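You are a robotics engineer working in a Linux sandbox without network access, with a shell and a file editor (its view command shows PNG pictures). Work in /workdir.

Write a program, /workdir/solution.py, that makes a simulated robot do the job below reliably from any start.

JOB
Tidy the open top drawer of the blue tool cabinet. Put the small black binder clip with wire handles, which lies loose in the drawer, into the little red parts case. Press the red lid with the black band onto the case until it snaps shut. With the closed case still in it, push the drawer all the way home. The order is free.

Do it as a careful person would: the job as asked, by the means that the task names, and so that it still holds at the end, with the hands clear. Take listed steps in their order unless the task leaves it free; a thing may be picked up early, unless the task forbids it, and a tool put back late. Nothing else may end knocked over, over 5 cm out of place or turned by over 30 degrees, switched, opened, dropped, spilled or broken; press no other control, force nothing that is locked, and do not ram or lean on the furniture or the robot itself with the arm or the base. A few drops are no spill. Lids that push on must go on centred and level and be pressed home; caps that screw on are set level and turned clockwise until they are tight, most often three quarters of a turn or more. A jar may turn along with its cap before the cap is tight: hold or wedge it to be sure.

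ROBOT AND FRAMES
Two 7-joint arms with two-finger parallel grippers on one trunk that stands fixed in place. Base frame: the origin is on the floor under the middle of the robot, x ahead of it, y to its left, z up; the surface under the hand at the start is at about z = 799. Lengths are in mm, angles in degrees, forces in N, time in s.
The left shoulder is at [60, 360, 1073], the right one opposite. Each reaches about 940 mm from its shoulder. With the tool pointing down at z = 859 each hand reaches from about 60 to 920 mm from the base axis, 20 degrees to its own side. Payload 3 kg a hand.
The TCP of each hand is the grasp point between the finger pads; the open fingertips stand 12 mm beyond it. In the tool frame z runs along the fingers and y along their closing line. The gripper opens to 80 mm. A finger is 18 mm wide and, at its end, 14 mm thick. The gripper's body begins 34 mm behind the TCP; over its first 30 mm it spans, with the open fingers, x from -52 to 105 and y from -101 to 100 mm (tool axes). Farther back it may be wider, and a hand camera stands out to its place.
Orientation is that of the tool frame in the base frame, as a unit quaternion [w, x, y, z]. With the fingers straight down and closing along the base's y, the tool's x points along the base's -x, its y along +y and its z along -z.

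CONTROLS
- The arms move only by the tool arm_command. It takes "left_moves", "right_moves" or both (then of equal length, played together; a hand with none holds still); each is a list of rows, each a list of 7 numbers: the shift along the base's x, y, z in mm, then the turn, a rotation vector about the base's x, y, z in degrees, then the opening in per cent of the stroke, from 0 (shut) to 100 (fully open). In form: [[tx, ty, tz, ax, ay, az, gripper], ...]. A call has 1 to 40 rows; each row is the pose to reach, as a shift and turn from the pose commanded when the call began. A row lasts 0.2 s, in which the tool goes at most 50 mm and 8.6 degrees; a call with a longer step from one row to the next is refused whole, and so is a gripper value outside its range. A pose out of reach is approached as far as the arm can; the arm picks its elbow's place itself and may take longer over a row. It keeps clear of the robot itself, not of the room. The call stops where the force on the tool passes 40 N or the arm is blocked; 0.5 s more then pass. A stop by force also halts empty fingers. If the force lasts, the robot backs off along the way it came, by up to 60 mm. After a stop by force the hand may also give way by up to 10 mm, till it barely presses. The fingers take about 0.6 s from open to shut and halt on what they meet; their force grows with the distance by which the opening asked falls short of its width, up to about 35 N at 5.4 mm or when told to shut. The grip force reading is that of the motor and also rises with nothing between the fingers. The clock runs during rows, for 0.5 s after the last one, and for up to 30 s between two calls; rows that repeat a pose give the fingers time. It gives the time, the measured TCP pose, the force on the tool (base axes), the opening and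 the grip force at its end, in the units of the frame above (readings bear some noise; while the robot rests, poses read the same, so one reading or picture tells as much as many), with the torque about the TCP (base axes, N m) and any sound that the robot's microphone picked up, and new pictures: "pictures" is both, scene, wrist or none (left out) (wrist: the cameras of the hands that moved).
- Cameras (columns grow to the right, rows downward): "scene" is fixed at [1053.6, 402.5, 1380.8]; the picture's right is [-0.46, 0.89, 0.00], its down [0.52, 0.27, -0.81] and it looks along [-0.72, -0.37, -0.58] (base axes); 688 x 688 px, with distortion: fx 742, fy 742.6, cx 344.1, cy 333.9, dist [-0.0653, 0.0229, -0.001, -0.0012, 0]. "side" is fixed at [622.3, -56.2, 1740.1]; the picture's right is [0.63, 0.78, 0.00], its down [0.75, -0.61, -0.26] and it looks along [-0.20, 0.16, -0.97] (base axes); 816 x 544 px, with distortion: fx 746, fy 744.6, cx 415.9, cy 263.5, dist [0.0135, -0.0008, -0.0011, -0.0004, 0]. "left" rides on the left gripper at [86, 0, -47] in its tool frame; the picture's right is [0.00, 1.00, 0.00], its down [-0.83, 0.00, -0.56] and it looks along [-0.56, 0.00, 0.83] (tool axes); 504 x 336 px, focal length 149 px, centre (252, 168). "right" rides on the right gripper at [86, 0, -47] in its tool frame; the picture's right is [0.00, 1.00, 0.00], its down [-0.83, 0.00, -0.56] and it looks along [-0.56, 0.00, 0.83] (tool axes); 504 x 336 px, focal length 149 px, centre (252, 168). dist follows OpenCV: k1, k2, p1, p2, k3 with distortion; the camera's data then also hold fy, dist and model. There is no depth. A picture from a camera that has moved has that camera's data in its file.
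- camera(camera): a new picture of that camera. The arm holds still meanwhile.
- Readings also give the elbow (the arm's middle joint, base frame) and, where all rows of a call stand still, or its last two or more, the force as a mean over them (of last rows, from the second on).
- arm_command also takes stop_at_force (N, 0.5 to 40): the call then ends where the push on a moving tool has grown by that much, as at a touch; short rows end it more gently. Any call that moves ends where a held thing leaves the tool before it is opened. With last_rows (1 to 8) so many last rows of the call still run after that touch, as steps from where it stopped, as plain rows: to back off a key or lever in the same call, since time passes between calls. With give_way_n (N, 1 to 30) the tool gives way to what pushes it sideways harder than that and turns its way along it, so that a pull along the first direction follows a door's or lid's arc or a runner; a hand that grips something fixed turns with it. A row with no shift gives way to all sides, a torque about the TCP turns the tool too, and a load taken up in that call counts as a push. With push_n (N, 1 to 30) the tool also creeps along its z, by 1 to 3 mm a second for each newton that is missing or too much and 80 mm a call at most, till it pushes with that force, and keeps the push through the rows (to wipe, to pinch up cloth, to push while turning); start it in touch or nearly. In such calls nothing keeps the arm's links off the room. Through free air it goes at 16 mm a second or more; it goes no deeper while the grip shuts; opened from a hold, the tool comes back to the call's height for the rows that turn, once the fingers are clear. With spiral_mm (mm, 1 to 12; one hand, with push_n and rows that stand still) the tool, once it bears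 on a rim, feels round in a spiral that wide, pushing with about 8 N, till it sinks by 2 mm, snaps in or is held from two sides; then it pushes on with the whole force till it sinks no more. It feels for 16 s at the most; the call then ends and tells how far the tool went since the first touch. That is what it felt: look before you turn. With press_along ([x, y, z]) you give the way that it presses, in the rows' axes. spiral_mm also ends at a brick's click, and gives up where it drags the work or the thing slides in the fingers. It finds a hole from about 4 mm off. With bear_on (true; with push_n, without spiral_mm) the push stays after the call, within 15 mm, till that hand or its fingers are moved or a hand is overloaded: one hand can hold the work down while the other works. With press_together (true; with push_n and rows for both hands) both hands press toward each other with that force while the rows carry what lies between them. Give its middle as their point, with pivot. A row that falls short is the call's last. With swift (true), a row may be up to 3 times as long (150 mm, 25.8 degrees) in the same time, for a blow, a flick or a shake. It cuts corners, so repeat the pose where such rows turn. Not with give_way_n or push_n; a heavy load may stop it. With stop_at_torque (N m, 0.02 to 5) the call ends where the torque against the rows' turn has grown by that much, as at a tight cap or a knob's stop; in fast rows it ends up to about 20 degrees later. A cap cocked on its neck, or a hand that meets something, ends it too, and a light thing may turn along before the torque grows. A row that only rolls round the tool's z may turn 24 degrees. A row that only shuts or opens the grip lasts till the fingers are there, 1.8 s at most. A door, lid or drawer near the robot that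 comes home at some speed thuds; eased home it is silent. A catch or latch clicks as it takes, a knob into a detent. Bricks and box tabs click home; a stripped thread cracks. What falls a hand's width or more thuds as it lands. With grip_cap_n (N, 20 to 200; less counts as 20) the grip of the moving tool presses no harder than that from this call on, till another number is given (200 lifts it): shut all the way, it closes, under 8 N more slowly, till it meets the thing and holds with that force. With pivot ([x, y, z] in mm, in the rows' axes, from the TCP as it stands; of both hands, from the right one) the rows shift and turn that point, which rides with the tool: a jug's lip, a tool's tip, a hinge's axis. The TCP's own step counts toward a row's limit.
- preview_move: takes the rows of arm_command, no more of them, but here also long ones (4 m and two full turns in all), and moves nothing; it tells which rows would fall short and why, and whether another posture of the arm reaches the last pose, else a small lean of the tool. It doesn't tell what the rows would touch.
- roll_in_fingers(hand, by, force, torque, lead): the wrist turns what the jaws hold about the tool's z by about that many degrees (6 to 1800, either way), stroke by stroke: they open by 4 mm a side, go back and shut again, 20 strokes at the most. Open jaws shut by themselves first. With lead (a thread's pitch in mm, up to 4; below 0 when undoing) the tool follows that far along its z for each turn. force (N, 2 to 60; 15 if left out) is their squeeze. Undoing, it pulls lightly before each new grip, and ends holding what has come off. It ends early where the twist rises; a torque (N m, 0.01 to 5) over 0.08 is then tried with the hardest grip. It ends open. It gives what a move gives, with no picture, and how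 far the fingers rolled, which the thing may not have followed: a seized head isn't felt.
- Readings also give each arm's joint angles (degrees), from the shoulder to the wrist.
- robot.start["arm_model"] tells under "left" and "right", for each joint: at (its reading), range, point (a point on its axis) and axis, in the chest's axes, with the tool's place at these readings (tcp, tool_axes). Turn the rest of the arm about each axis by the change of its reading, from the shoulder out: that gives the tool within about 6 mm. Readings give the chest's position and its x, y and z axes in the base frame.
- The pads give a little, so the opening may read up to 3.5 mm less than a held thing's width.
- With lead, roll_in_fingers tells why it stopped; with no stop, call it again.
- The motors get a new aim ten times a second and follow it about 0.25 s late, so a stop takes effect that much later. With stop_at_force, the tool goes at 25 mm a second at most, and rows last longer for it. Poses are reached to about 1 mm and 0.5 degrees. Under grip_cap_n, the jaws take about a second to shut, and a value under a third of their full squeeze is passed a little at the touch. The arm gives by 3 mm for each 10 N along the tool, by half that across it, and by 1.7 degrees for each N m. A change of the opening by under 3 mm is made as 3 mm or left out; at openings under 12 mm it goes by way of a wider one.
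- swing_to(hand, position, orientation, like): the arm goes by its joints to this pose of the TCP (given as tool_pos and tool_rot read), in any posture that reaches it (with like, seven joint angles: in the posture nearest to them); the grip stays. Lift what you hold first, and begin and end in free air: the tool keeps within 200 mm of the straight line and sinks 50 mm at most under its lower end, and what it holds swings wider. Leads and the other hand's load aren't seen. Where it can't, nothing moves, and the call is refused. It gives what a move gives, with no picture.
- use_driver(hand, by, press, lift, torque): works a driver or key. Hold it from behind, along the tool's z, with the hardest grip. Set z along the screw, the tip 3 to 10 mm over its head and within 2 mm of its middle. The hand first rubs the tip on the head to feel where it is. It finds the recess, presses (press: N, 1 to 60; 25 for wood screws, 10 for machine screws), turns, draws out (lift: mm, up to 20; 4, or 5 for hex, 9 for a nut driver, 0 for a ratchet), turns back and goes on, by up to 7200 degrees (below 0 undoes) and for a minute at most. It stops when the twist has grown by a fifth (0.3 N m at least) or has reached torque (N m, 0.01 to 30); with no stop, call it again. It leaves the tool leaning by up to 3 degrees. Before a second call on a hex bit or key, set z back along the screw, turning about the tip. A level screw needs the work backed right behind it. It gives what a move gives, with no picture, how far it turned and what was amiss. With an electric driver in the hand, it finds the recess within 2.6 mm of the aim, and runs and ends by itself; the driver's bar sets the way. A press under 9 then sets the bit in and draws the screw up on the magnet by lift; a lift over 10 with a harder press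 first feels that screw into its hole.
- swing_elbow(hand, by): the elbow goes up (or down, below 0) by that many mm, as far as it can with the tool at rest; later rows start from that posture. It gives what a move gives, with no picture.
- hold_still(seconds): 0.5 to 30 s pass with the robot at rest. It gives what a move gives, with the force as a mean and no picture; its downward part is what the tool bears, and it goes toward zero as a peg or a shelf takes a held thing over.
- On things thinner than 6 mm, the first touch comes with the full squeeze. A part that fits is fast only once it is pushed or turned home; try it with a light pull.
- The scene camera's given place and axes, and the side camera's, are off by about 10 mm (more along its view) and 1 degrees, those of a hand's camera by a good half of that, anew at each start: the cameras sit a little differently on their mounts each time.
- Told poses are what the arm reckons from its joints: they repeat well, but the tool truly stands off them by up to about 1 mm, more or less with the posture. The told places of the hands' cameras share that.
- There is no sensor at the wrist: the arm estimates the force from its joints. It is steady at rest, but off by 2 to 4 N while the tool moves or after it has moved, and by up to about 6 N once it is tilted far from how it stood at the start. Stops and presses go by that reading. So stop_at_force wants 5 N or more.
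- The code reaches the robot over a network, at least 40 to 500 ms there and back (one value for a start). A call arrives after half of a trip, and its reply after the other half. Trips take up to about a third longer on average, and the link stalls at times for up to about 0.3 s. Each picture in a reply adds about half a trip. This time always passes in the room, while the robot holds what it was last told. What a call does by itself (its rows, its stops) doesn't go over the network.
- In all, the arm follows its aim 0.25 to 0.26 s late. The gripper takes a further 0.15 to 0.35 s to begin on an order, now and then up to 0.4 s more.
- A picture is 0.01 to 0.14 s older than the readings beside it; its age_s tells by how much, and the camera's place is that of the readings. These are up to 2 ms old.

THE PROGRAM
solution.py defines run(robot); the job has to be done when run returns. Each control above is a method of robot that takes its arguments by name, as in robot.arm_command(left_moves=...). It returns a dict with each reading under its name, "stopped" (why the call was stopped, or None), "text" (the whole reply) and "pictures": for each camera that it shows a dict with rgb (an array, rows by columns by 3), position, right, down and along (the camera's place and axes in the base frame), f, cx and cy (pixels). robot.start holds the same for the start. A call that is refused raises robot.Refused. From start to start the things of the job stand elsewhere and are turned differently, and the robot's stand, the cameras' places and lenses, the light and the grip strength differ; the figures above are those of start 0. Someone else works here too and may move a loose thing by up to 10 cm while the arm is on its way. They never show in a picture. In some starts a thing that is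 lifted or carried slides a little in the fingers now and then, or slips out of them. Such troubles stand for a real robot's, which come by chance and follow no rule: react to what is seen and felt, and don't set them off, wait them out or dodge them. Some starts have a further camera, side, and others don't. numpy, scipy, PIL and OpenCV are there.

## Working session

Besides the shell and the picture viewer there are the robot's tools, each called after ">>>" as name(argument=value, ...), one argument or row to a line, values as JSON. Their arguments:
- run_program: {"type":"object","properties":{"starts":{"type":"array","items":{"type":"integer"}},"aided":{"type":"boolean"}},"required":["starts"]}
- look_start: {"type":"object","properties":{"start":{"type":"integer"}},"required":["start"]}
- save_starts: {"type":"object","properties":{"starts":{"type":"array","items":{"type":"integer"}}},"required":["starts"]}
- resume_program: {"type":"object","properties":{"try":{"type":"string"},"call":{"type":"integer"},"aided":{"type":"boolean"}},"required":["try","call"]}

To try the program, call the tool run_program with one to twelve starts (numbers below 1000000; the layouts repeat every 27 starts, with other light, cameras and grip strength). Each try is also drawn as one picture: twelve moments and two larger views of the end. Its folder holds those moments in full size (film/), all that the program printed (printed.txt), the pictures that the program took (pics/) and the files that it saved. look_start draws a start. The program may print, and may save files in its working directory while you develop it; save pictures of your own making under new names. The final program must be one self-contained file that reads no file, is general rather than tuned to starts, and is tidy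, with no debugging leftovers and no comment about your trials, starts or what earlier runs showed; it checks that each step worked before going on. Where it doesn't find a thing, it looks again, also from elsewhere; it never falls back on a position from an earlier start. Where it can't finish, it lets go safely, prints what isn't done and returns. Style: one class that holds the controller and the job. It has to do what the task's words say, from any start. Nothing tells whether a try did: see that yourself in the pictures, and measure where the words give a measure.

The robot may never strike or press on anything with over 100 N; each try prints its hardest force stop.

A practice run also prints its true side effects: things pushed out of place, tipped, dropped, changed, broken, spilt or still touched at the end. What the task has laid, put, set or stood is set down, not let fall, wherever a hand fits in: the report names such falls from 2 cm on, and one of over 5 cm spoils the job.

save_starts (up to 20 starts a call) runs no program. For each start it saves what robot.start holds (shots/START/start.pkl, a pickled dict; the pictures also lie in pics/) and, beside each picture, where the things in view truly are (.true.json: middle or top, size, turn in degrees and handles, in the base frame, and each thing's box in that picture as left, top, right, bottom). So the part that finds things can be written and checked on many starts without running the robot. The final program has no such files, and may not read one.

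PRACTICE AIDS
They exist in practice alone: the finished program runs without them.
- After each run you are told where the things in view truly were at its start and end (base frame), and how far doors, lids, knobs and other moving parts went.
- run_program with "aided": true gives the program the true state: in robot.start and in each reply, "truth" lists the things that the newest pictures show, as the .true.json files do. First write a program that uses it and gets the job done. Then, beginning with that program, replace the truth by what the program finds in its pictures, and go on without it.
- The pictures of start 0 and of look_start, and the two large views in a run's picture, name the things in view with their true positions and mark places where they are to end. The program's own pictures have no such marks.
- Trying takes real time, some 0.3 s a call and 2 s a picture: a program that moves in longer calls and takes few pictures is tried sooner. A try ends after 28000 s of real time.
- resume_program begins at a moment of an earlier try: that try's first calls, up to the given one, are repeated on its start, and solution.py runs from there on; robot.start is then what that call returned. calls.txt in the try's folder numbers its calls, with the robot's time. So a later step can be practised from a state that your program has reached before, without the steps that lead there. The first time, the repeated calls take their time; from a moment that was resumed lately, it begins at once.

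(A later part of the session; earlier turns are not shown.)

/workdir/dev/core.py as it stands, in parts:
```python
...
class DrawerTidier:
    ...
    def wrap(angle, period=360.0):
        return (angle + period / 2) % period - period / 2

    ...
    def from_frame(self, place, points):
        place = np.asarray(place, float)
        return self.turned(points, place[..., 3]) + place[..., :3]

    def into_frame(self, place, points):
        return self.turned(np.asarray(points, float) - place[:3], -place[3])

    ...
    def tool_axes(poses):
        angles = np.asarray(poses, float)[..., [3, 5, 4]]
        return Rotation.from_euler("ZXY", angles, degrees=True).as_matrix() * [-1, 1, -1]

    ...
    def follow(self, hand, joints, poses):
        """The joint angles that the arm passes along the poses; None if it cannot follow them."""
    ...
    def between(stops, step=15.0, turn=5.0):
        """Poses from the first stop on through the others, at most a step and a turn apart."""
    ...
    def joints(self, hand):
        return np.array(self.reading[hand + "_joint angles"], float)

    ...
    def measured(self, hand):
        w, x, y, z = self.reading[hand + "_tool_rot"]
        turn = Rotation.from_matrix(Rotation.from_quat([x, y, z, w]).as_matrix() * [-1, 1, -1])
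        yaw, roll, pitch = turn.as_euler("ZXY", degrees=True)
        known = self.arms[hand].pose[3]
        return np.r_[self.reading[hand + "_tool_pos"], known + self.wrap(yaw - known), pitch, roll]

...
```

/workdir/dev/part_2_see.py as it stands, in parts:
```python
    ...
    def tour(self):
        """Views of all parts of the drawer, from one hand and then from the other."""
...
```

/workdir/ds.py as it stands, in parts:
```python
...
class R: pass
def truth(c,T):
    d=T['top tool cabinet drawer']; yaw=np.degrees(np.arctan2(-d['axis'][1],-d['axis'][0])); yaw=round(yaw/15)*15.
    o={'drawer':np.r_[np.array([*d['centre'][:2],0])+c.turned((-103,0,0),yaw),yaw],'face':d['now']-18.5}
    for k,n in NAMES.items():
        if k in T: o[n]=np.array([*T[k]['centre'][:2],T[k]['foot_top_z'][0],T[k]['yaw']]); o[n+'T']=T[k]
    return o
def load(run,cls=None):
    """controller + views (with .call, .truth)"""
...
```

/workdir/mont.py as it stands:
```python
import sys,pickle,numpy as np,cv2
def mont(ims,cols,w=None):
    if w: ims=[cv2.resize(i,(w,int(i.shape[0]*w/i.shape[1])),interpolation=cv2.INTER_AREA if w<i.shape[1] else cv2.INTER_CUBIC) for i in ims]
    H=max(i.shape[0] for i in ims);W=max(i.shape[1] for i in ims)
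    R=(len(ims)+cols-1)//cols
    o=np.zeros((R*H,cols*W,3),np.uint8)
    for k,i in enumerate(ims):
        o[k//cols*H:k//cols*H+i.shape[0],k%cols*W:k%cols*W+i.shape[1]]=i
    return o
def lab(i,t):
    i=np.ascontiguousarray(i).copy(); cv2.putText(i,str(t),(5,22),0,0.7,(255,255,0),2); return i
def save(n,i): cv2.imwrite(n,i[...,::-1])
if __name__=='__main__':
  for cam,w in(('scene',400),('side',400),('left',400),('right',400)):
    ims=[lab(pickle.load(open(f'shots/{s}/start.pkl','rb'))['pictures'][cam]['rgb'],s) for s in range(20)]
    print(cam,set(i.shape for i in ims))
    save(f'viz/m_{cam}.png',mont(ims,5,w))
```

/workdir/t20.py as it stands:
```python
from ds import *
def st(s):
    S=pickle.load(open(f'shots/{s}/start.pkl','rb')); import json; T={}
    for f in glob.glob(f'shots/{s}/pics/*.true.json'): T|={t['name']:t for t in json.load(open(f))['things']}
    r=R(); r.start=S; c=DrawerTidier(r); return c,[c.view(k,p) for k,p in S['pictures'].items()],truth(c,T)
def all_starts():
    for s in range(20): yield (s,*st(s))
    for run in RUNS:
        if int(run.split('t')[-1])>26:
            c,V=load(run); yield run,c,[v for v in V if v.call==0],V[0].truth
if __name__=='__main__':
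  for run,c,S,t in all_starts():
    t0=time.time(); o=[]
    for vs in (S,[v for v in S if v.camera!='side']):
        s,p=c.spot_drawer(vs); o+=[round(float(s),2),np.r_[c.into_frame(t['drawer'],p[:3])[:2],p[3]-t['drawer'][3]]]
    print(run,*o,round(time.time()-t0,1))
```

View /workdir/runs/016_start15/film.png

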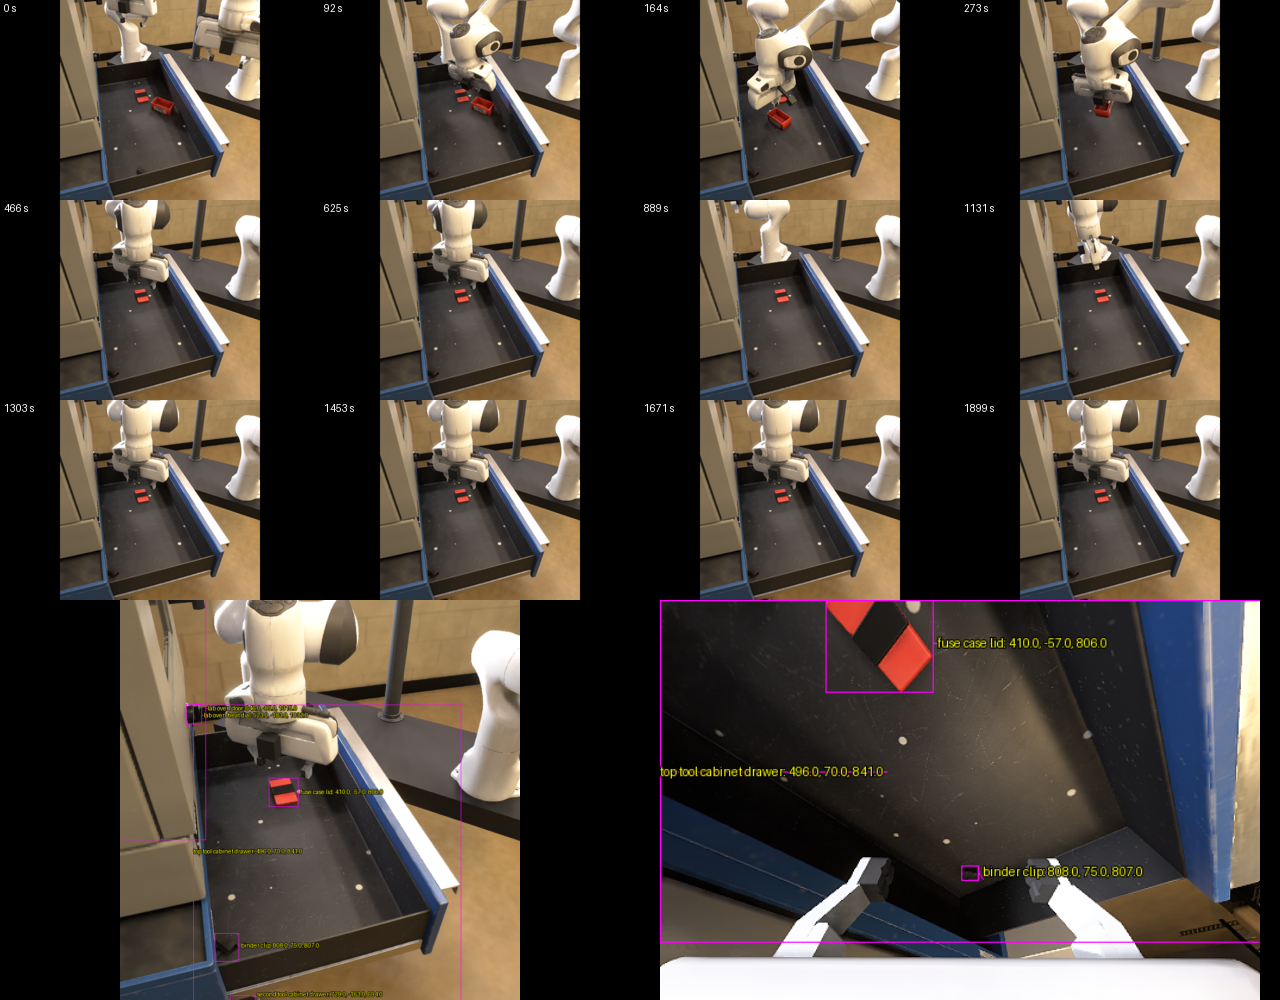

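```bash
cd /workdir && cat > fake.py <<'E'
"""kinematic stand-in for offline planning tests"""
from t20 import *
class Offline(DrawerTidier):
    def slide(s,hand,goal,step=40.,rest=0,**k):
        arm=s.arms[hand]; j=s.joints(hand); P=s.between([arm.pose,goal],8,3); tr=s.follow(hand,j,np.vstack([P,[goal]*3]))
        if tr is None: raise RuntimeError('IK')
        r=dict(s.reading); r[hand+'_joint angles']=tr[-1]; r[hand+'_tool_pos']=goal[:3]; x,y,z,w=Rotation.from_matrix(s.tool_axes(goal)).as_quat(); r[hand+'_tool_rot']=[w,x,y,z]; r[hand+'_grip_width']=arm.opening; r['stopped']=None
        s.reading=r; arm.pose=np.array(goal); arm.parked=False; return True
    def look(s,cam):
        p=s.measured(cam); return SimpleNamespace(position=p[:3]+s.tool_axes(p)@s.HAND_CAMERA)
def offline(k,cls=Offline):
    c0,S,t=st(k); c=cls(c0.robot); c.drawer=t['drawer'].copy(); c.face=t['face']
    for n in('case','lid','clip'): c.things[n]=t[n]*[1,1,0,1]+[0,0,799,0]
    c.case_home=np.r_[c.into_frame(c.drawer,c.things['case'][:3]),c.things['case'][3]-c.drawer[3]]
    list(c.tour()); return c
def at(c,u,v,yaw): return np.r_[c.from_frame(c.drawer,(u,v,799)),c.drawer[3]+yaw]
E
python3 - <<'E'
from t20 import *
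for k in range(20):
    c,S,t=st(k); print(k,t['drawer'][[0,1,3]],*[np.r_[c.into_frame(t['drawer'],t[n][:3])[:2],c.wrap(t[n][3]-t['drawer'][3])].round() for n in('clip','case')])
E
python3 - <<'E'
# where did 'someone' move things?
from ds import *
import os
for d in sorted(glob.glob('runs/01*_start*')):
    if not os.path.exists(d+'/log.pkl'): continue
    L=pickle.load(open(d+'/log.pkl','rb')); r=R(); r.start=L[0][2]; c=DrawerTidier(r)
    for i in range(1,min(len(L),110)):
        if not L[i][3] or not L[i-1][3]: continue
        a,b=truth(c,L[i-1][3]),truth(c,L[i][3])
        for n in('clip','case','lid'):
            if n in a and np.linalg.norm((a[n]-b[n])[:2])>25 and a[n][2]<800 and b[n][2]<800 and all(L[j][2].get(h+'_tool_pos',[0,0,999])[2]>850 for j in range(max(i-8,0),i+1) for h in('left','right')) and abs(a['face']-b['face'])<5:
                f=lambda p:np.r_[c.into_frame(a['drawer'],p[:3])[:2],c.wrap(p[3]-a['drawer'][3])].round()
                print(d[5:],i,n,f(a[n]),'->',f(b[n]),round(np.linalg.norm((a[n]-b[n])[:2])))
E
```

```text
0 [458.2 177.8 -45. ] [  33.   62. -121.] [ 237.  156. -125.]
1 [458.2 107.8 -45. ] [ 81. 156. 177.] [ 217. -105.  -93.]
2 [ 348. -100.    0.] [100.  62. -40.] [257. 155. 124.]
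3 [398.  50.   0.] [ 53.   5. -51.] [131.  36.  90.]
4 [298.  50.   0.] [ 69. 116.  21.] [ 238. -124.  -10.]
5 [398.  50.   0.] [  39.  127. -160.] [ 245. -213. -108.]
6 [458.2 -36.8  45. ] [ 189.   -2. -178.] [ 97.  79. -10.]
7 [ 529.2 -107.8   45. ] [ 33. 261.  44.] [236. 215.  60.]
8 [ 448. -100.    0.] [209. 165. 111.] [ 100.  242. -147.]
9 [458.2 177.8 -45. ] [ 243.  122. -145.] [ 66. 226. -39.]
10 [298. -50.   0.] [ 265.  186. -147.] [ 219.  -12. -129.]
11 [529.2 107.8 -45. ] [194. 197. 173.] [162.  59.  -3.]
12 [493.2 142.8 -45. ] [51. 41.  2.] [183.  45.  30.]
13 [448.   0.   0.] [  94.  114. -177.] [254. 125.   5.]
14 [529.2 107.8 -45. ] [230. 160. -24.] [152.  49.  55.]
15 [423.2 142.8 -45. ] [227. 247. -55.] [ 62. -35. 133.]
16 [529.2 107.8 -45. ] [ 76. -47. 114.] [259.  -8.   1.]
17 [529.2 107.8 -45. ] [  80.  -28. -158.] [260. -35.  73.]
18 [298. -50.   0.] [ 217.  -28. -172.] [167. 180. -31.]
19 [493.2  71.8 -45. ] [ 29. -59. 176.] [201.  87. 167.]
011_start15 27 case [ 62. -35. 133.] -> [120.  14. 133.] 76
011_start2 28 case [257. 155. 124.] -> [191. 121. 125.] 74
013_start17 27 case [260. -35.  73.] -> [247. -96.  73.] 62
013_start7 31 case [236. 215.  60.] -> [150. 223.  60.] 87
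014_start38 32 clip [194. 197. 173.] -> [237. 165. 172.] 53
014_start43 28 clip [ 85. -39. 114.] -> [121.  -9. 113.] 46
014_start43 29 clip [121.  -9. 113.] -> [147.  11. 113.] 33
016_start15 36 clip [227. 247. -55.] -> [320. 224. -54.] 96
016_start7 40 case [236. 215.  60.] -> [185. 181.  60.] 61
```

```bash
cd /workdir && ls && wc -l dev/part_*.py && cat dev/part_0_head.py
```

```text
build.py
dev
dev_bak1
ds.py
ed.py
fake.py
grain.pkl
he3.npy
mont.py
mounts.pkl
o36.txt
pics
runs
shots
show.sh
solution.py
start0
summ.py
t1.py
t10.py
t11.py
t12.py
t13.py
t14.py
t2.py
t20.py
t21.py
t22.py
t23.py
t24.py
t25.py
t26.py
t27.py
t28.py
t29.py
t3.py
t30.py
t31.py
t32.py
t33.py
t34.py
t35.py
t36.py
t37.py
t38.py
t39.py
t4.py
t5.py
t6.py
t7.py
t8.py
t9.py
viz
  175 dev/part_0_head.py
  278 dev/part_1_robot.py
  351 dev/part_2_pictures.py
  233 dev/part_2_see.py
  575 dev/part_3_job.py
 1612 total
"""Put the binder clip into the parts case, snap the lid on and shut the drawer.

Lengths are in mm, angles in degrees. A hand pose is (x, y, z, yaw, pitch, roll) in the base
frame, with the fingers straight down at zero pitch and roll; a thing's place is (x, y, z, yaw)
of the middle of its foot. The drawer frame has its origin under the middle of the drawer's
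inner front wall, u running toward the cabinet and v to the left.
"""
from contextlib import contextmanager
from itertools import islice, product
from types import SimpleNamespace

import cv2
import numpy as np
from scipy import ndimage
from scipy.cluster.hierarchy import fclusterdata
from scipy.optimize import least_squares
from scipy.spatial.transform import Rotation


class DrawerTidier:
    HANDS = ("left", "right")
    SIDE = {"left": 1, "right": -1}
    OTHER = {"left": "right", "right": "left"}
    CAMERAS = ("left", "right", "scene", "side")

    # The furniture, as boxes (low corner, high corner). The cabinet's u counts from its face.
    FLOOR = 799.0
    HALF_WIDTH = 300.5
    DEPTH = 397.0
    DRAWER = {
        "floor": ((0, -303, 780), (400, 303, FLOOR)),
        "front wall": ((-17, -316, 783), (0, 316, 901)),
        "back wall": ((DEPTH, -303, 780), (400, 303, 901)),
        "left wall": ((0, HALF_WIDTH, 780), (400, 303, 901)),
        "right wall": ((0, -303, 780), (400, -HALF_WIDTH, 901)),
        "panel": ((-17, -315, 901), (-2, 315, 930.5)),
        "handle": ((-51.5, -291, 902), (-18, 291, 927.5)),
    }
    CABINET = {
        "rail": ((0, -339.5, 933), (450, 339.5, 971)),
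        "left side": ((0, 316, 0), (450, 339.5, 933)),
        "right side": ((0, -339.5, 0), (450, -316, 933)),
        "lower drawers": ((-34, -316, 0), (450, 316, 780)),
        "oven base": ((0, -250, 971), (500, 250, 1080)),
        "oven door": ((-10, -255, 1080), (500, 255, 1600)),
        "oven dial": ((-26, -184, 1008), (0, -136, 1056)),
        "oven handle": ((-74, -219, 1190), (-10, -191, 1440)),
    }

    # The loose things. The clip's wire handles point along its +y.
    SIZE = {"case": (90.0, 50.0, 40.0), "lid": (92.0, 52.0, 13.5), "clip": (32.0, 53.0, 17.0)}
    # Their outlines, as (half length, half width, foot, top, rounding, 1 for red or -1 for black).
    SHAPES = {"case": [(45.2, 25.4, 0, 41.6, 4.2, 1)], "lid": [(46.1, 26, 0, 11, 5, 1), (14.8, 26, 10.8, 12.8, 0.5, -1)]}
    RIM = 40.0  # the height of the lid's foot on the case
    JOLT = 8.0  # how far loose things slide on as the drawer shuts itself
    CLIP_BODY_Y = -18.0
    # A quarter of the clip, as lines (start, end, outward way): the spine, the knee and the lip
    # across it, the rim of its open side, and a wire handle.
    CLIP_LINES = (((0, -25.3, 7.6), (15, -25.3, 7.6), (0, -0.7, 0.7)), ((0, -9, 7), (15, -9, 7), (0, 0.3, 1)),
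                  ((0, -5, 1), (9, -5, 1), (0, 1, 0)), ((16.3, -24, 7.4), (16.3, -9, 6), (0.7, 0, 0.7)),
                  ((16.3, -25.3, 0), (16.3, -25.3, 7), (0.7, -0.7, 0)), ((13, -5.5, 1), (7, -1.5, 1), (0, 1, 0)),
                  ((5.3, 1, 0.5), (7, 22, 0.5), (1, 0, 0)), ((0, 26, 0.5), (4.5, 26, 0.5), (0, 1, 0)))
    # The ways in which the clip can rest, as turns about its x and y.
    STANCES = {"lying": (-7, 0), "standing": (90, 0), "side": (0, 90)}

    # Mixes of red, green and blue that bring out the edges of things.
    RED, BLUE, LIGHT = (1, -0.55, 0), (-1, 0, 1), (0.3, 0.3, 0)
    # The scores from which a thing counts as seen.
    SURE = {"case": 0.55, "lid": 0.55, "clip": 0.2}
    # Where the left hand looks over the drawer from, as (v, z, yaw, pitch); the right one mirrors it.
    VIEWPOINTS = ((130, 1010, 0, 20), (200, 930, 80, 15), (40, 930, 60, 10), (110, 930, -80, 15), (0, 990, -50, 0))

    # The robot.
    HAND_CAMERA = (86, 0, -47)
    TIP = 12.0
    FINGER_HALF_WIDTH = 9.0
    FINGER_THICKNESS = 14.0
    STROKE = 80.0
    MARGIN = 4.0
    TRAVEL_MARGIN = 8.0
    ARM_MARGIN = 8.0
    # How far a fixed camera and a hand camera may sit off their told place and axes.
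    MOUNT_SPREAD = ((8, 8, 14, 0.8, 0.8, 0.8), (4, 4, 5, 0.5, 0.5, 0.5))

    def __init__(self, robot):
        self.robot = robot
        self.reading = robot.start
        self.sounds = []
        chest = np.array(robot.start["chest position"])
        self.arms = {}
        for hand in self.HANDS:
            model = {key: np.array(value, float) for key, value in robot.start["arm_model"][hand].items()}
            model["point"] += chest
            model["tcp"] += chest
            self.arms[hand] = SimpleNamespace(**model, pose=np.zeros(6), parked=False, load=None,
                                              opening=self.gap(hand))
            self.arms[hand].pose = self.measured(hand)
        self.mounts = {name: np.zeros(6) for name in self.CAMERAS}
        self.drawer = np.zeros(4)
        self.face = 0.0
        self.marks = np.zeros((0, 3))
        self.things = {}
        self.doubted = {}
        self.size = dict(self.SIZE)
        self.stance = "lying"
        self.held = None
        self.lifted = False
        self.case_home = None
        self.draws = 0
        self.chance = np.random.default_rng(0)
        self.done = {"clip": False, "lid": False, "case": False, "drawer": False}

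    # ------------------------------------------------------------------ geometry

    @staticmethod
    def wrap(angle, period=360.0):
        return (angle + period / 2) % period - period / 2

    @staticmethod
    def angle(first, second):
        return np.degrees(np.arctan2(np.linalg.norm(np.cross(first, second)), np.dot(first, second)))

    @staticmethod
    def turned(points, yaw):
        """Points turned about the vertical."""
        cos, sin = np.cos(np.radians(yaw)), np.sin(np.radians(yaw))
        x, y, z = np.moveaxis(np.asarray(points, float), -1, 0)
        return np.stack(np.broadcast_arrays(cos * x - sin * y, sin * x + cos * y, z), -1)

    def from_frame(self, place, points):
        place = np.asarray(place, float)
        return self.turned(points, place[..., 3]) + place[..., :3]

    def into_frame(self, place, points):
        return self.turned(np.asarray(points, float) - place[:3], -place[3])

    @staticmethod
    def tool_axes(poses):
        angles = np.asarray(poses, float)[..., [3, 5, 4]]
        return Rotation.from_euler("ZXY", angles, degrees=True).as_matrix() * [-1, 1, -1]

    @staticmethod
    def raised(pose, height):
        return pose + [0, 0, height, 0, 0, 0]

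    def outline(self, name):
        length, width, height = self.size[name]
        return (-length / 2, -width / 2, 0), (length / 2, width / 2, height)

    def clip_lines(self, stance, step=5.0):
        """The clip's lines as (points, direction, outward way), about the middle of its foot."""
        turn = Rotation.from_euler("xy", self.STANCES[stance], degrees=True).as_matrix()
        lines = np.vstack([np.array(self.CLIP_LINES) * (x, 1, z) for x in (1, -1) for z in (1, -1)]) @ turn.T
        ends = lines[:, :2].reshape(-1, 3)
        lines[:, :2] -= np.r_[(ends.min(0) + ends.max(0))[:2] / 2, ends[:, 2].min()]
        counts = np.ceil(np.linalg.norm(lines[:, 1] - lines[:, 0], axis=1) / step)
        return [(start + np.outer((np.arange(count) + 0.5) / count, end - start), end - start, outward)
                for (start, end, outward), count in zip(lines, counts)]

    def furniture(self):
        """The drawer's and the cabinet's boxes as name: (frame, low corner, high corner)."""
        cabinet = np.r_[self.from_frame(self.drawer, (self.face, 0, 0)), self.drawer[3]]
        boxes = {name: (self.drawer, *box) for name, box in self.DRAWER.items()}
        return boxes | {name: (cabinet, *box) for name, box in self.CABINET.items()}

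    def obstacles(self):
        return self.furniture() | {name: (place, *self.outline(name)) for name, place in self.things.items()}

    def distance(self, points, box):
        """Signed distance of points from a box."""
        frame, low, high = box
        local = self.into_frame(frame, points)
        beyond = np.maximum(low - local, local - high)
        return np.linalg.norm(np.maximum(beyond, 0), axis=-1) + np.minimum(beyond.max(-1), 0)
```

```bash
cd /workdir && cat dev/part_1_robot.py
```

```text
    # ------------------------------------------------------------------ the robot's shape

    def finger_balls(self, opening, side):
        """Balls (x, y, z, radius) in the tool frame that outline one finger."""
        levels = ((10, 14), (2, 14), (-6, 16), (-14, 21), (-22, 25), (-32, 28))
        return np.array([(x, side * (opening / 2 + y), z, 2)
                         for z, thickness in levels for x in (-7, 7) for y in (2, thickness - 2)])

    @staticmethod
    def hand_parts():
        """Balls in the tool frame that outline the palm, its block, the camera and the flange."""
        across, upward = np.linspace(-97, 96, 14), np.linspace(-41, -120, 7)
        palm = [(x * (1 + (-41 - z) / 120), y, z, 6) for x in (-14, 14) for y in across for z in upward
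                if y in across[[0, -1]] or z in upward[[0, 3, -1]]]
        block = [(-48, y, z, 5) for y in (-14, 0, 14) for z in (-48, -63, -78)]
        camera = [(x, y, z, 5) for y in (-9, 9) for x, z in ((92, -48), (105, -57), (97, -71), (83, -62))]
        stalk = [(x, 0, z, 8) for x, z in ((72, -70), (58, -78), (44, -86))]
        flange = [(0, 0, z, r) for z, r in ((-100, 36), (-130, 46), (-165, 47), (-200, 48), (-225, 47))]
        flange += [(34 * np.cos(angle), 34 * np.sin(angle), -254, 15) for angle in np.arange(10) * np.pi / 5]
        return [np.array(part, float) for part in (palm, block, camera + stalk, flange)]

    def chain(self, hand, joints):
        """Joint points, joint axes, TCP and tool axes at these joint angles."""
        arm = self.arms[hand]
        steps = Rotation.from_rotvec(arm.axis * (joints - arm.at)[:, None], degrees=True).as_matrix()
        turn, shift = np.eye(3), np.zeros(3)
        points, axes = np.empty((7, 3)), np.empty((7, 3))
        for i, step in enumerate(steps):
            points[i], axes[i] = turn @ arm.point[i] + shift, turn @ arm.axis[i]
            turn = turn @ step
            shift = points[i] - turn @ arm.point[i]
        return points, axes, turn @ arm.tcp + shift, turn @ arm.tool_axes.T

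    def arm_balls(self, hand, joints):
        """Balls in the base frame that outline the arm from the shoulder to the wrist."""
        points, axes, tcp, tool = self.chain(hand, joints)
        shoulder, upper, elbow, wrist = points[1:5]
        back, aside = axes[4] * np.sign(axes[4] @ (elbow - wrist)), -self.SIDE[hand] * axes[5]
        head = tcp - 207 * tool[:, 2]
        balls = [(shoulder + share * (upper - shoulder), 68) for share in (0.25, 0.5, 0.75)]
        balls += [(elbow + out * axes[3], 62) for out in (-55, 0, 55)]
        balls += [(wrist + far * back + out * aside, radius) for far, out, radius in (
            (300, 0, 62), (250, 0, 62), (200, 20, 60), (150, 65, 38), (105, 85, 38), (60, 90, 42),
            (0, 85, 52), (0, 40, 52), (0, -5, 52))]
        balls += [((wrist + head) / 2 + 15 * aside, 52), (head + 25 * aside, 46)]
        return np.array([(*centre, radius) for centre, radius in balls])

    def follow(self, hand, joints, poses):
        """The joint angles that the arm passes along the poses; None if it cannot follow them."""
        low, high = self.arms[hand].range.T + [[8], [-8]]
        low[3] = 40
        low, high = np.minimum(low, joints - 1), np.maximum(high, joints + 1)
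        track = []
        for pose, goal in zip(poses, self.tool_axes(poses)):
            points, axes, tcp, tool = self.chain(hand, joints)
            error = np.r_[(pose[:3] - tcp) / 1000, np.cross(tool.T, goal.T).sum(0) / 2]
            jacobian = np.r_[np.cross(axes, (tcp - points) / 1000).T, axes.T]
            step = np.degrees(jacobian.T @ np.linalg.solve(jacobian @ jacobian.T + 1e-5 * np.eye(6), error))
            joints = joints + step
            if abs(step).max() > 16 or (joints < low).any() or (joints > high).any():
                return None
            track.append(joints)
        return track

    def room_around(self, balls, boxes):
        """For each set of balls, the least distance from the boxes."""
        room = np.full(balls.shape[:-2], 999.0)
        corners = np.array(list(product(*zip(balls.min((0, 1))[:3], balls.max((0, 1))[:3]))))
        for box in boxes:
            local = self.into_frame(box[0], corners)
            if (local.min(0) - box[2]).max() < 100 and (box[1] - local.max(0)).max() < 100:
                room = np.minimum(room, (self.distance(balls[..., :3], box) - balls[..., 3]).min(-1))
        return room

    def hand_room(self, poses, opening, touch=(), load=None, boxes=None):
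        """Free room round the hand at each pose; fingers and load may meet the boxes named in touch."""
        poses = np.atleast_2d(poses)
        boxes = boxes or self.obstacles()
        axes = self.tool_axes(poses)

        def placed(balls):
            centres = balls[:, :3] @ axes.transpose(0, 2, 1) + poses[:, None, :3]
            return np.dstack([centres, np.broadcast_to(balls[:, 3], centres.shape[:2])])

        tips = [self.finger_balls(opening, side) for side in (-1, 1)] + ([] if load is None else [load])
        others = [box for name, box in boxes.items() if name not in touch]
        return np.minimum(self.room_around(placed(np.vstack(self.hand_parts())), boxes.values()),
                          self.room_around(placed(np.vstack(tips)), others))

    def arm_room(self, hand, track, boxes=None):
        balls = np.array([self.arm_balls(hand, joints) for joints in track])
        return self.room_around(balls, (boxes or self.obstacles()).values())

    # ------------------------------------------------------------------ planning

    @staticmethod
    def between(stops, step=15.0, turn=5.0):
        """Poses from the first stop on through the others, at most a step and a turn apart."""
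        poses = []
        for start, end in zip(stops, stops[1:]):
            change = end - start
            count = np.ceil(max(np.linalg.norm(change[:3]) / step, np.linalg.norm(change[3:]) / turn, 1))
            poses += [start + change * i / count for i in range(1, int(count) + 1)]
        return np.array(poses)

    def detours(self, pose):
        """Ways out from a pose into the free air over the drawer, the shortest first."""
        u, v, z = self.into_frame(self.drawer, pose[:3])

        def inward(to_u, height, upright):
            spot = self.from_frame(self.drawer, (to_u, np.clip(v, -170, 170), max(z, height)))
            return np.r_[spot, pose[3], pose[4:] * (1 - upright)]

        middle = self.face / 2
        back = pose - np.r_[70 * self.tool_axes(pose)[:, 2], 0, 0, 0]
        return [[], [inward(middle, 885, 1)], [self.raised(pose, max(985 - z, 30))], [back],
                [back, inward(middle, 940, 1)], [inward(middle - 40, 1010, 1)], [inward(20, 1060, 0.5)],
                [np.r_[self.from_frame(self.drawer, (u - 90, v, max(z, 1010))), pose[3:]]]]

    def route(self, hand, goal, opening, load=None, onward=()):
        """Stops that bring the hand to the goal clear of everything, such that it can go onward."""
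        start, joints = self.arms[hand].pose, self.joints(hand)
        boxes = self.obstacles()
        direct = self.follow(hand, joints, self.between([start, goal, *onward]))
        if direct is not None and self.arm_room(hand, direct[-1:])[0] < 0:
            return None
        need = min(self.TRAVEL_MARGIN, self.hand_room([start, goal], opening, load=load).min() - 1)
        arm_need = min(self.ARM_MARGIN, self.arm_room(hand, [joints])[0] - 1)

        def clear(*stops):
            if len(stops) < 2:
                return True
            return self.hand_room(self.between(stops), opening, load=load, boxes=boxes).min() >= need

        if direct is not None and clear(start, goal) and self.arm_room(hand, direct).min() >= arm_need:
            return [goal]
        outs = [way for way in self.detours(start) if clear(start, *way)]
        ins = [way[::-1] for way in self.detours(goal) if clear(goal, *way)]
        routes = [[start, *out, *back, goal] for out, back in product(outs, ins)][1:]
        routes.sort(key=lambda stops: np.linalg.norm(np.diff(stops, axis=0)[:, :3], axis=1).sum())
        for stops in islice((stops for stops in routes if clear(*stops)), 2 if direct is None else 6):
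            track = self.follow(hand, joints, self.between([*stops, *onward]))
            if track is not None and self.arm_room(hand, track, boxes).min() >= arm_need:
                return stops[1:]
        return None

    def aimed(self, hand, pose):
        """The pose with the yaw that the wrist can reach, and a measure of how awkward it is."""
        head, shoulder = pose[:3] - 207 * self.tool_axes(pose)[:, 2], self.arms[hand].point[1]
        reach = head - shoulder
        bearing = np.degrees(np.arctan2(reach[1], reach[0]))
        twist = self.wrap(pose[3] - bearing + 45)
        stretch = np.linalg.norm(reach)
        awkward = max(abs(twist) - 120, 0) * 0.6 + max(stretch - 680, 300 - stretch, 0) * 0.25
        if abs(twist) > 168 or stretch > 800 or np.linalg.norm(head - shoulder * (1, -1, 1)) < 280:
            awkward = np.inf
        return np.r_[pose[:3], bearing - 45 + twist, pose[4:]], awkward

    def plans(self, options, touch=(), hands=HANDS, load=None, rise=0.0, tries=30):
        """Feasible plans for the options, the best first.

        An option has a pose, an opening and a cost, and may have poses to go onward through. Its
        plan adds the hand, the hover pose that lies rise away from it and the route to there.
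        """
        ranked = []
        for opening in {option.opening for option in options}:
            group = [option for option in options if option.opening == opening]
            rooms = self.hand_room([option.pose for option in group], opening, touch, load)
            for option, room in zip(group, rooms):
                for hand in hands if room >= self.MARGIN else ():
                    pose, awkward = self.aimed(hand, option.pose)
                    arm = self.arms[hand]
                    cost = (option.cost + awkward + 2.0 * max(16 - room, 0) + 10 * arm.parked
                            + 0.02 * abs(pose[3] - arm.pose[3]))
                    if np.isfinite(cost):
                        ranked.append((cost, hand, pose, option))
        unmoved = {name: box for name, box in self.obstacles().items() if name not in touch or name == "floor"}
        for cost, hand, pose, option in sorted(ranked, key=lambda entry: entry[0])[:tries]:
            onward = [pose + change for change in getattr(option, "onward", ())]
            if onward and self.hand_room(self.between([pose, *onward], step=8), option.opening, touch, load,
                                         unmoved).min() < self.MARGIN - 0.5:
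                continue
            for way in (np.array([0, 0, 1.0]), -self.tool_axes(pose)[:, 2]):
                hover = pose + np.r_[way * rise / way[2], 0, 0, 0]
                path = self.between([hover, pose], step=8)
                if self.hand_room(path, option.opening, touch, load).min() >= self.MARGIN - 0.5:
                    stops = self.route(hand, hover, option.opening, load, [pose, *onward])
                    if stops is not None:
                        yield SimpleNamespace(**vars(option) | dict(hand=hand, pose=pose, hover=hover, stops=stops,
                                                                    touch=touch))
                    break

    def best(self, options, **how):
        return next(self.plans(options, **how), None)

    # ------------------------------------------------------------------ moving

    def joints(self, hand):
        return np.array(self.reading[hand + "_joint angles"], float)

    def gap(self, hand):
        return self.reading[hand + "_grip_width"]

    def measured(self, hand):
        w, x, y, z = self.reading[hand + "_tool_rot"]
        turn = Rotation.from_matrix(Rotation.from_quat([x, y, z, w]).as_matrix() * [-1, 1, -1])
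        yaw, roll, pitch = turn.as_euler("ZXY", degrees=True)
        known = self.arms[hand].pose[3]
        return np.r_[self.reading[hand + "_tool_pos"], known + self.wrap(yaw - known), pitch, roll]

    def note(self, reading):
        self.reading = reading
        self.sounds += [line for line in reading["text"].splitlines() if line.startswith("heard")]

    def heard(self, sound):
        return any(sound in line for line in self.sounds)

    def slide(self, hand, goal, step=40.0, rest=0, **limits):
        """Move straight to the goal. Tells whether the move ran to its end."""
        arm = self.arms[hand]
        poses = self.between([arm.pose, goal], step, turn=7.0)
        poses = np.vstack([poses] + [goal] * rest)
        for first in range(0, len(poses), 24):
            part = poses[first:first + 24]
            turns = Rotation.from_matrix(self.tool_axes(part) @ self.tool_axes(arm.pose).T)
            grip = np.full(len(part), np.clip(100 * arm.opening / self.STROKE, 0, 100))
            rows = np.c_[part[:, :3] - arm.pose[:3], turns.as_rotvec(degrees=True), grip]
            self.note(self.robot.arm_command(**{hand + "_moves": rows.tolist()}, **limits))
            arm.pose, arm.parked = part[-1], False
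            if self.reading["stopped"]:
                arm.pose = self.measured(hand)
                return False
        return True

    def move(self, hand, goal, step=40.0, **limits):
        """Move straight through free air; anything in the way is a setback."""
        if not self.slide(hand, goal, step, **limits):
            raise RuntimeError(f"the {hand} hand was stopped: {self.reading['stopped']}")
        error = self.measured(hand) - goal
        if np.linalg.norm(error[:3]) > 6 or abs(error[3:]).max() > 3:
            self.arms[hand].pose = self.measured(hand)
            raise RuntimeError(f"the {hand} hand fell short of its goal")

    def travel(self, hand, stops):
        """Pass through planned stops, slowly where there is little room."""
        arm = self.arms[hand]
        for goal in stops:
            if abs(goal - arm.pose).max() > 0.3:
                room = self.hand_room(self.between([arm.pose, goal]), arm.opening, load=arm.load).min()
                self.move(hand, goal, np.clip(room, 15, 20 if arm.load is not None else 40))

    def set_grip(self, hand, opening, **limits):
        arm = self.arms[hand]
        if arm.opening != opening:
            arm.opening = opening
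            self.slide(hand, arm.pose, rest=2, **limits)

    def park(self, hand):
        """Take the hand out of the way, to its own side of the robot."""
        side = self.SIDE[hand]
        if self.arms[hand].parked:
            return
        for (x, y, z), turn in product(((270, 540, 1130), (200, 620, 1130), (330, 450, 1130)), (0, -60, 60)):
            goal = np.array([x, side * y, z, side * 30 - 20 + turn, 0, 0], float)
            stops = self.route(hand, goal, self.arms[hand].opening)
            if stops is not None:
                self.travel(hand, stops)
                self.arms[hand].parked = True
                return
        raise RuntimeError(f"no clear way to park the {hand} hand")

    def approach(self, plan):
        """Bring the plan's hand to its hover pose, with the other hand out of the way."""
        self.park(self.OTHER[plan.hand])
        if self.arms[plan.hand].load is None:
            self.arms[plan.hand].opening = plan.opening
        self.travel(plan.hand, plan.stops)
```

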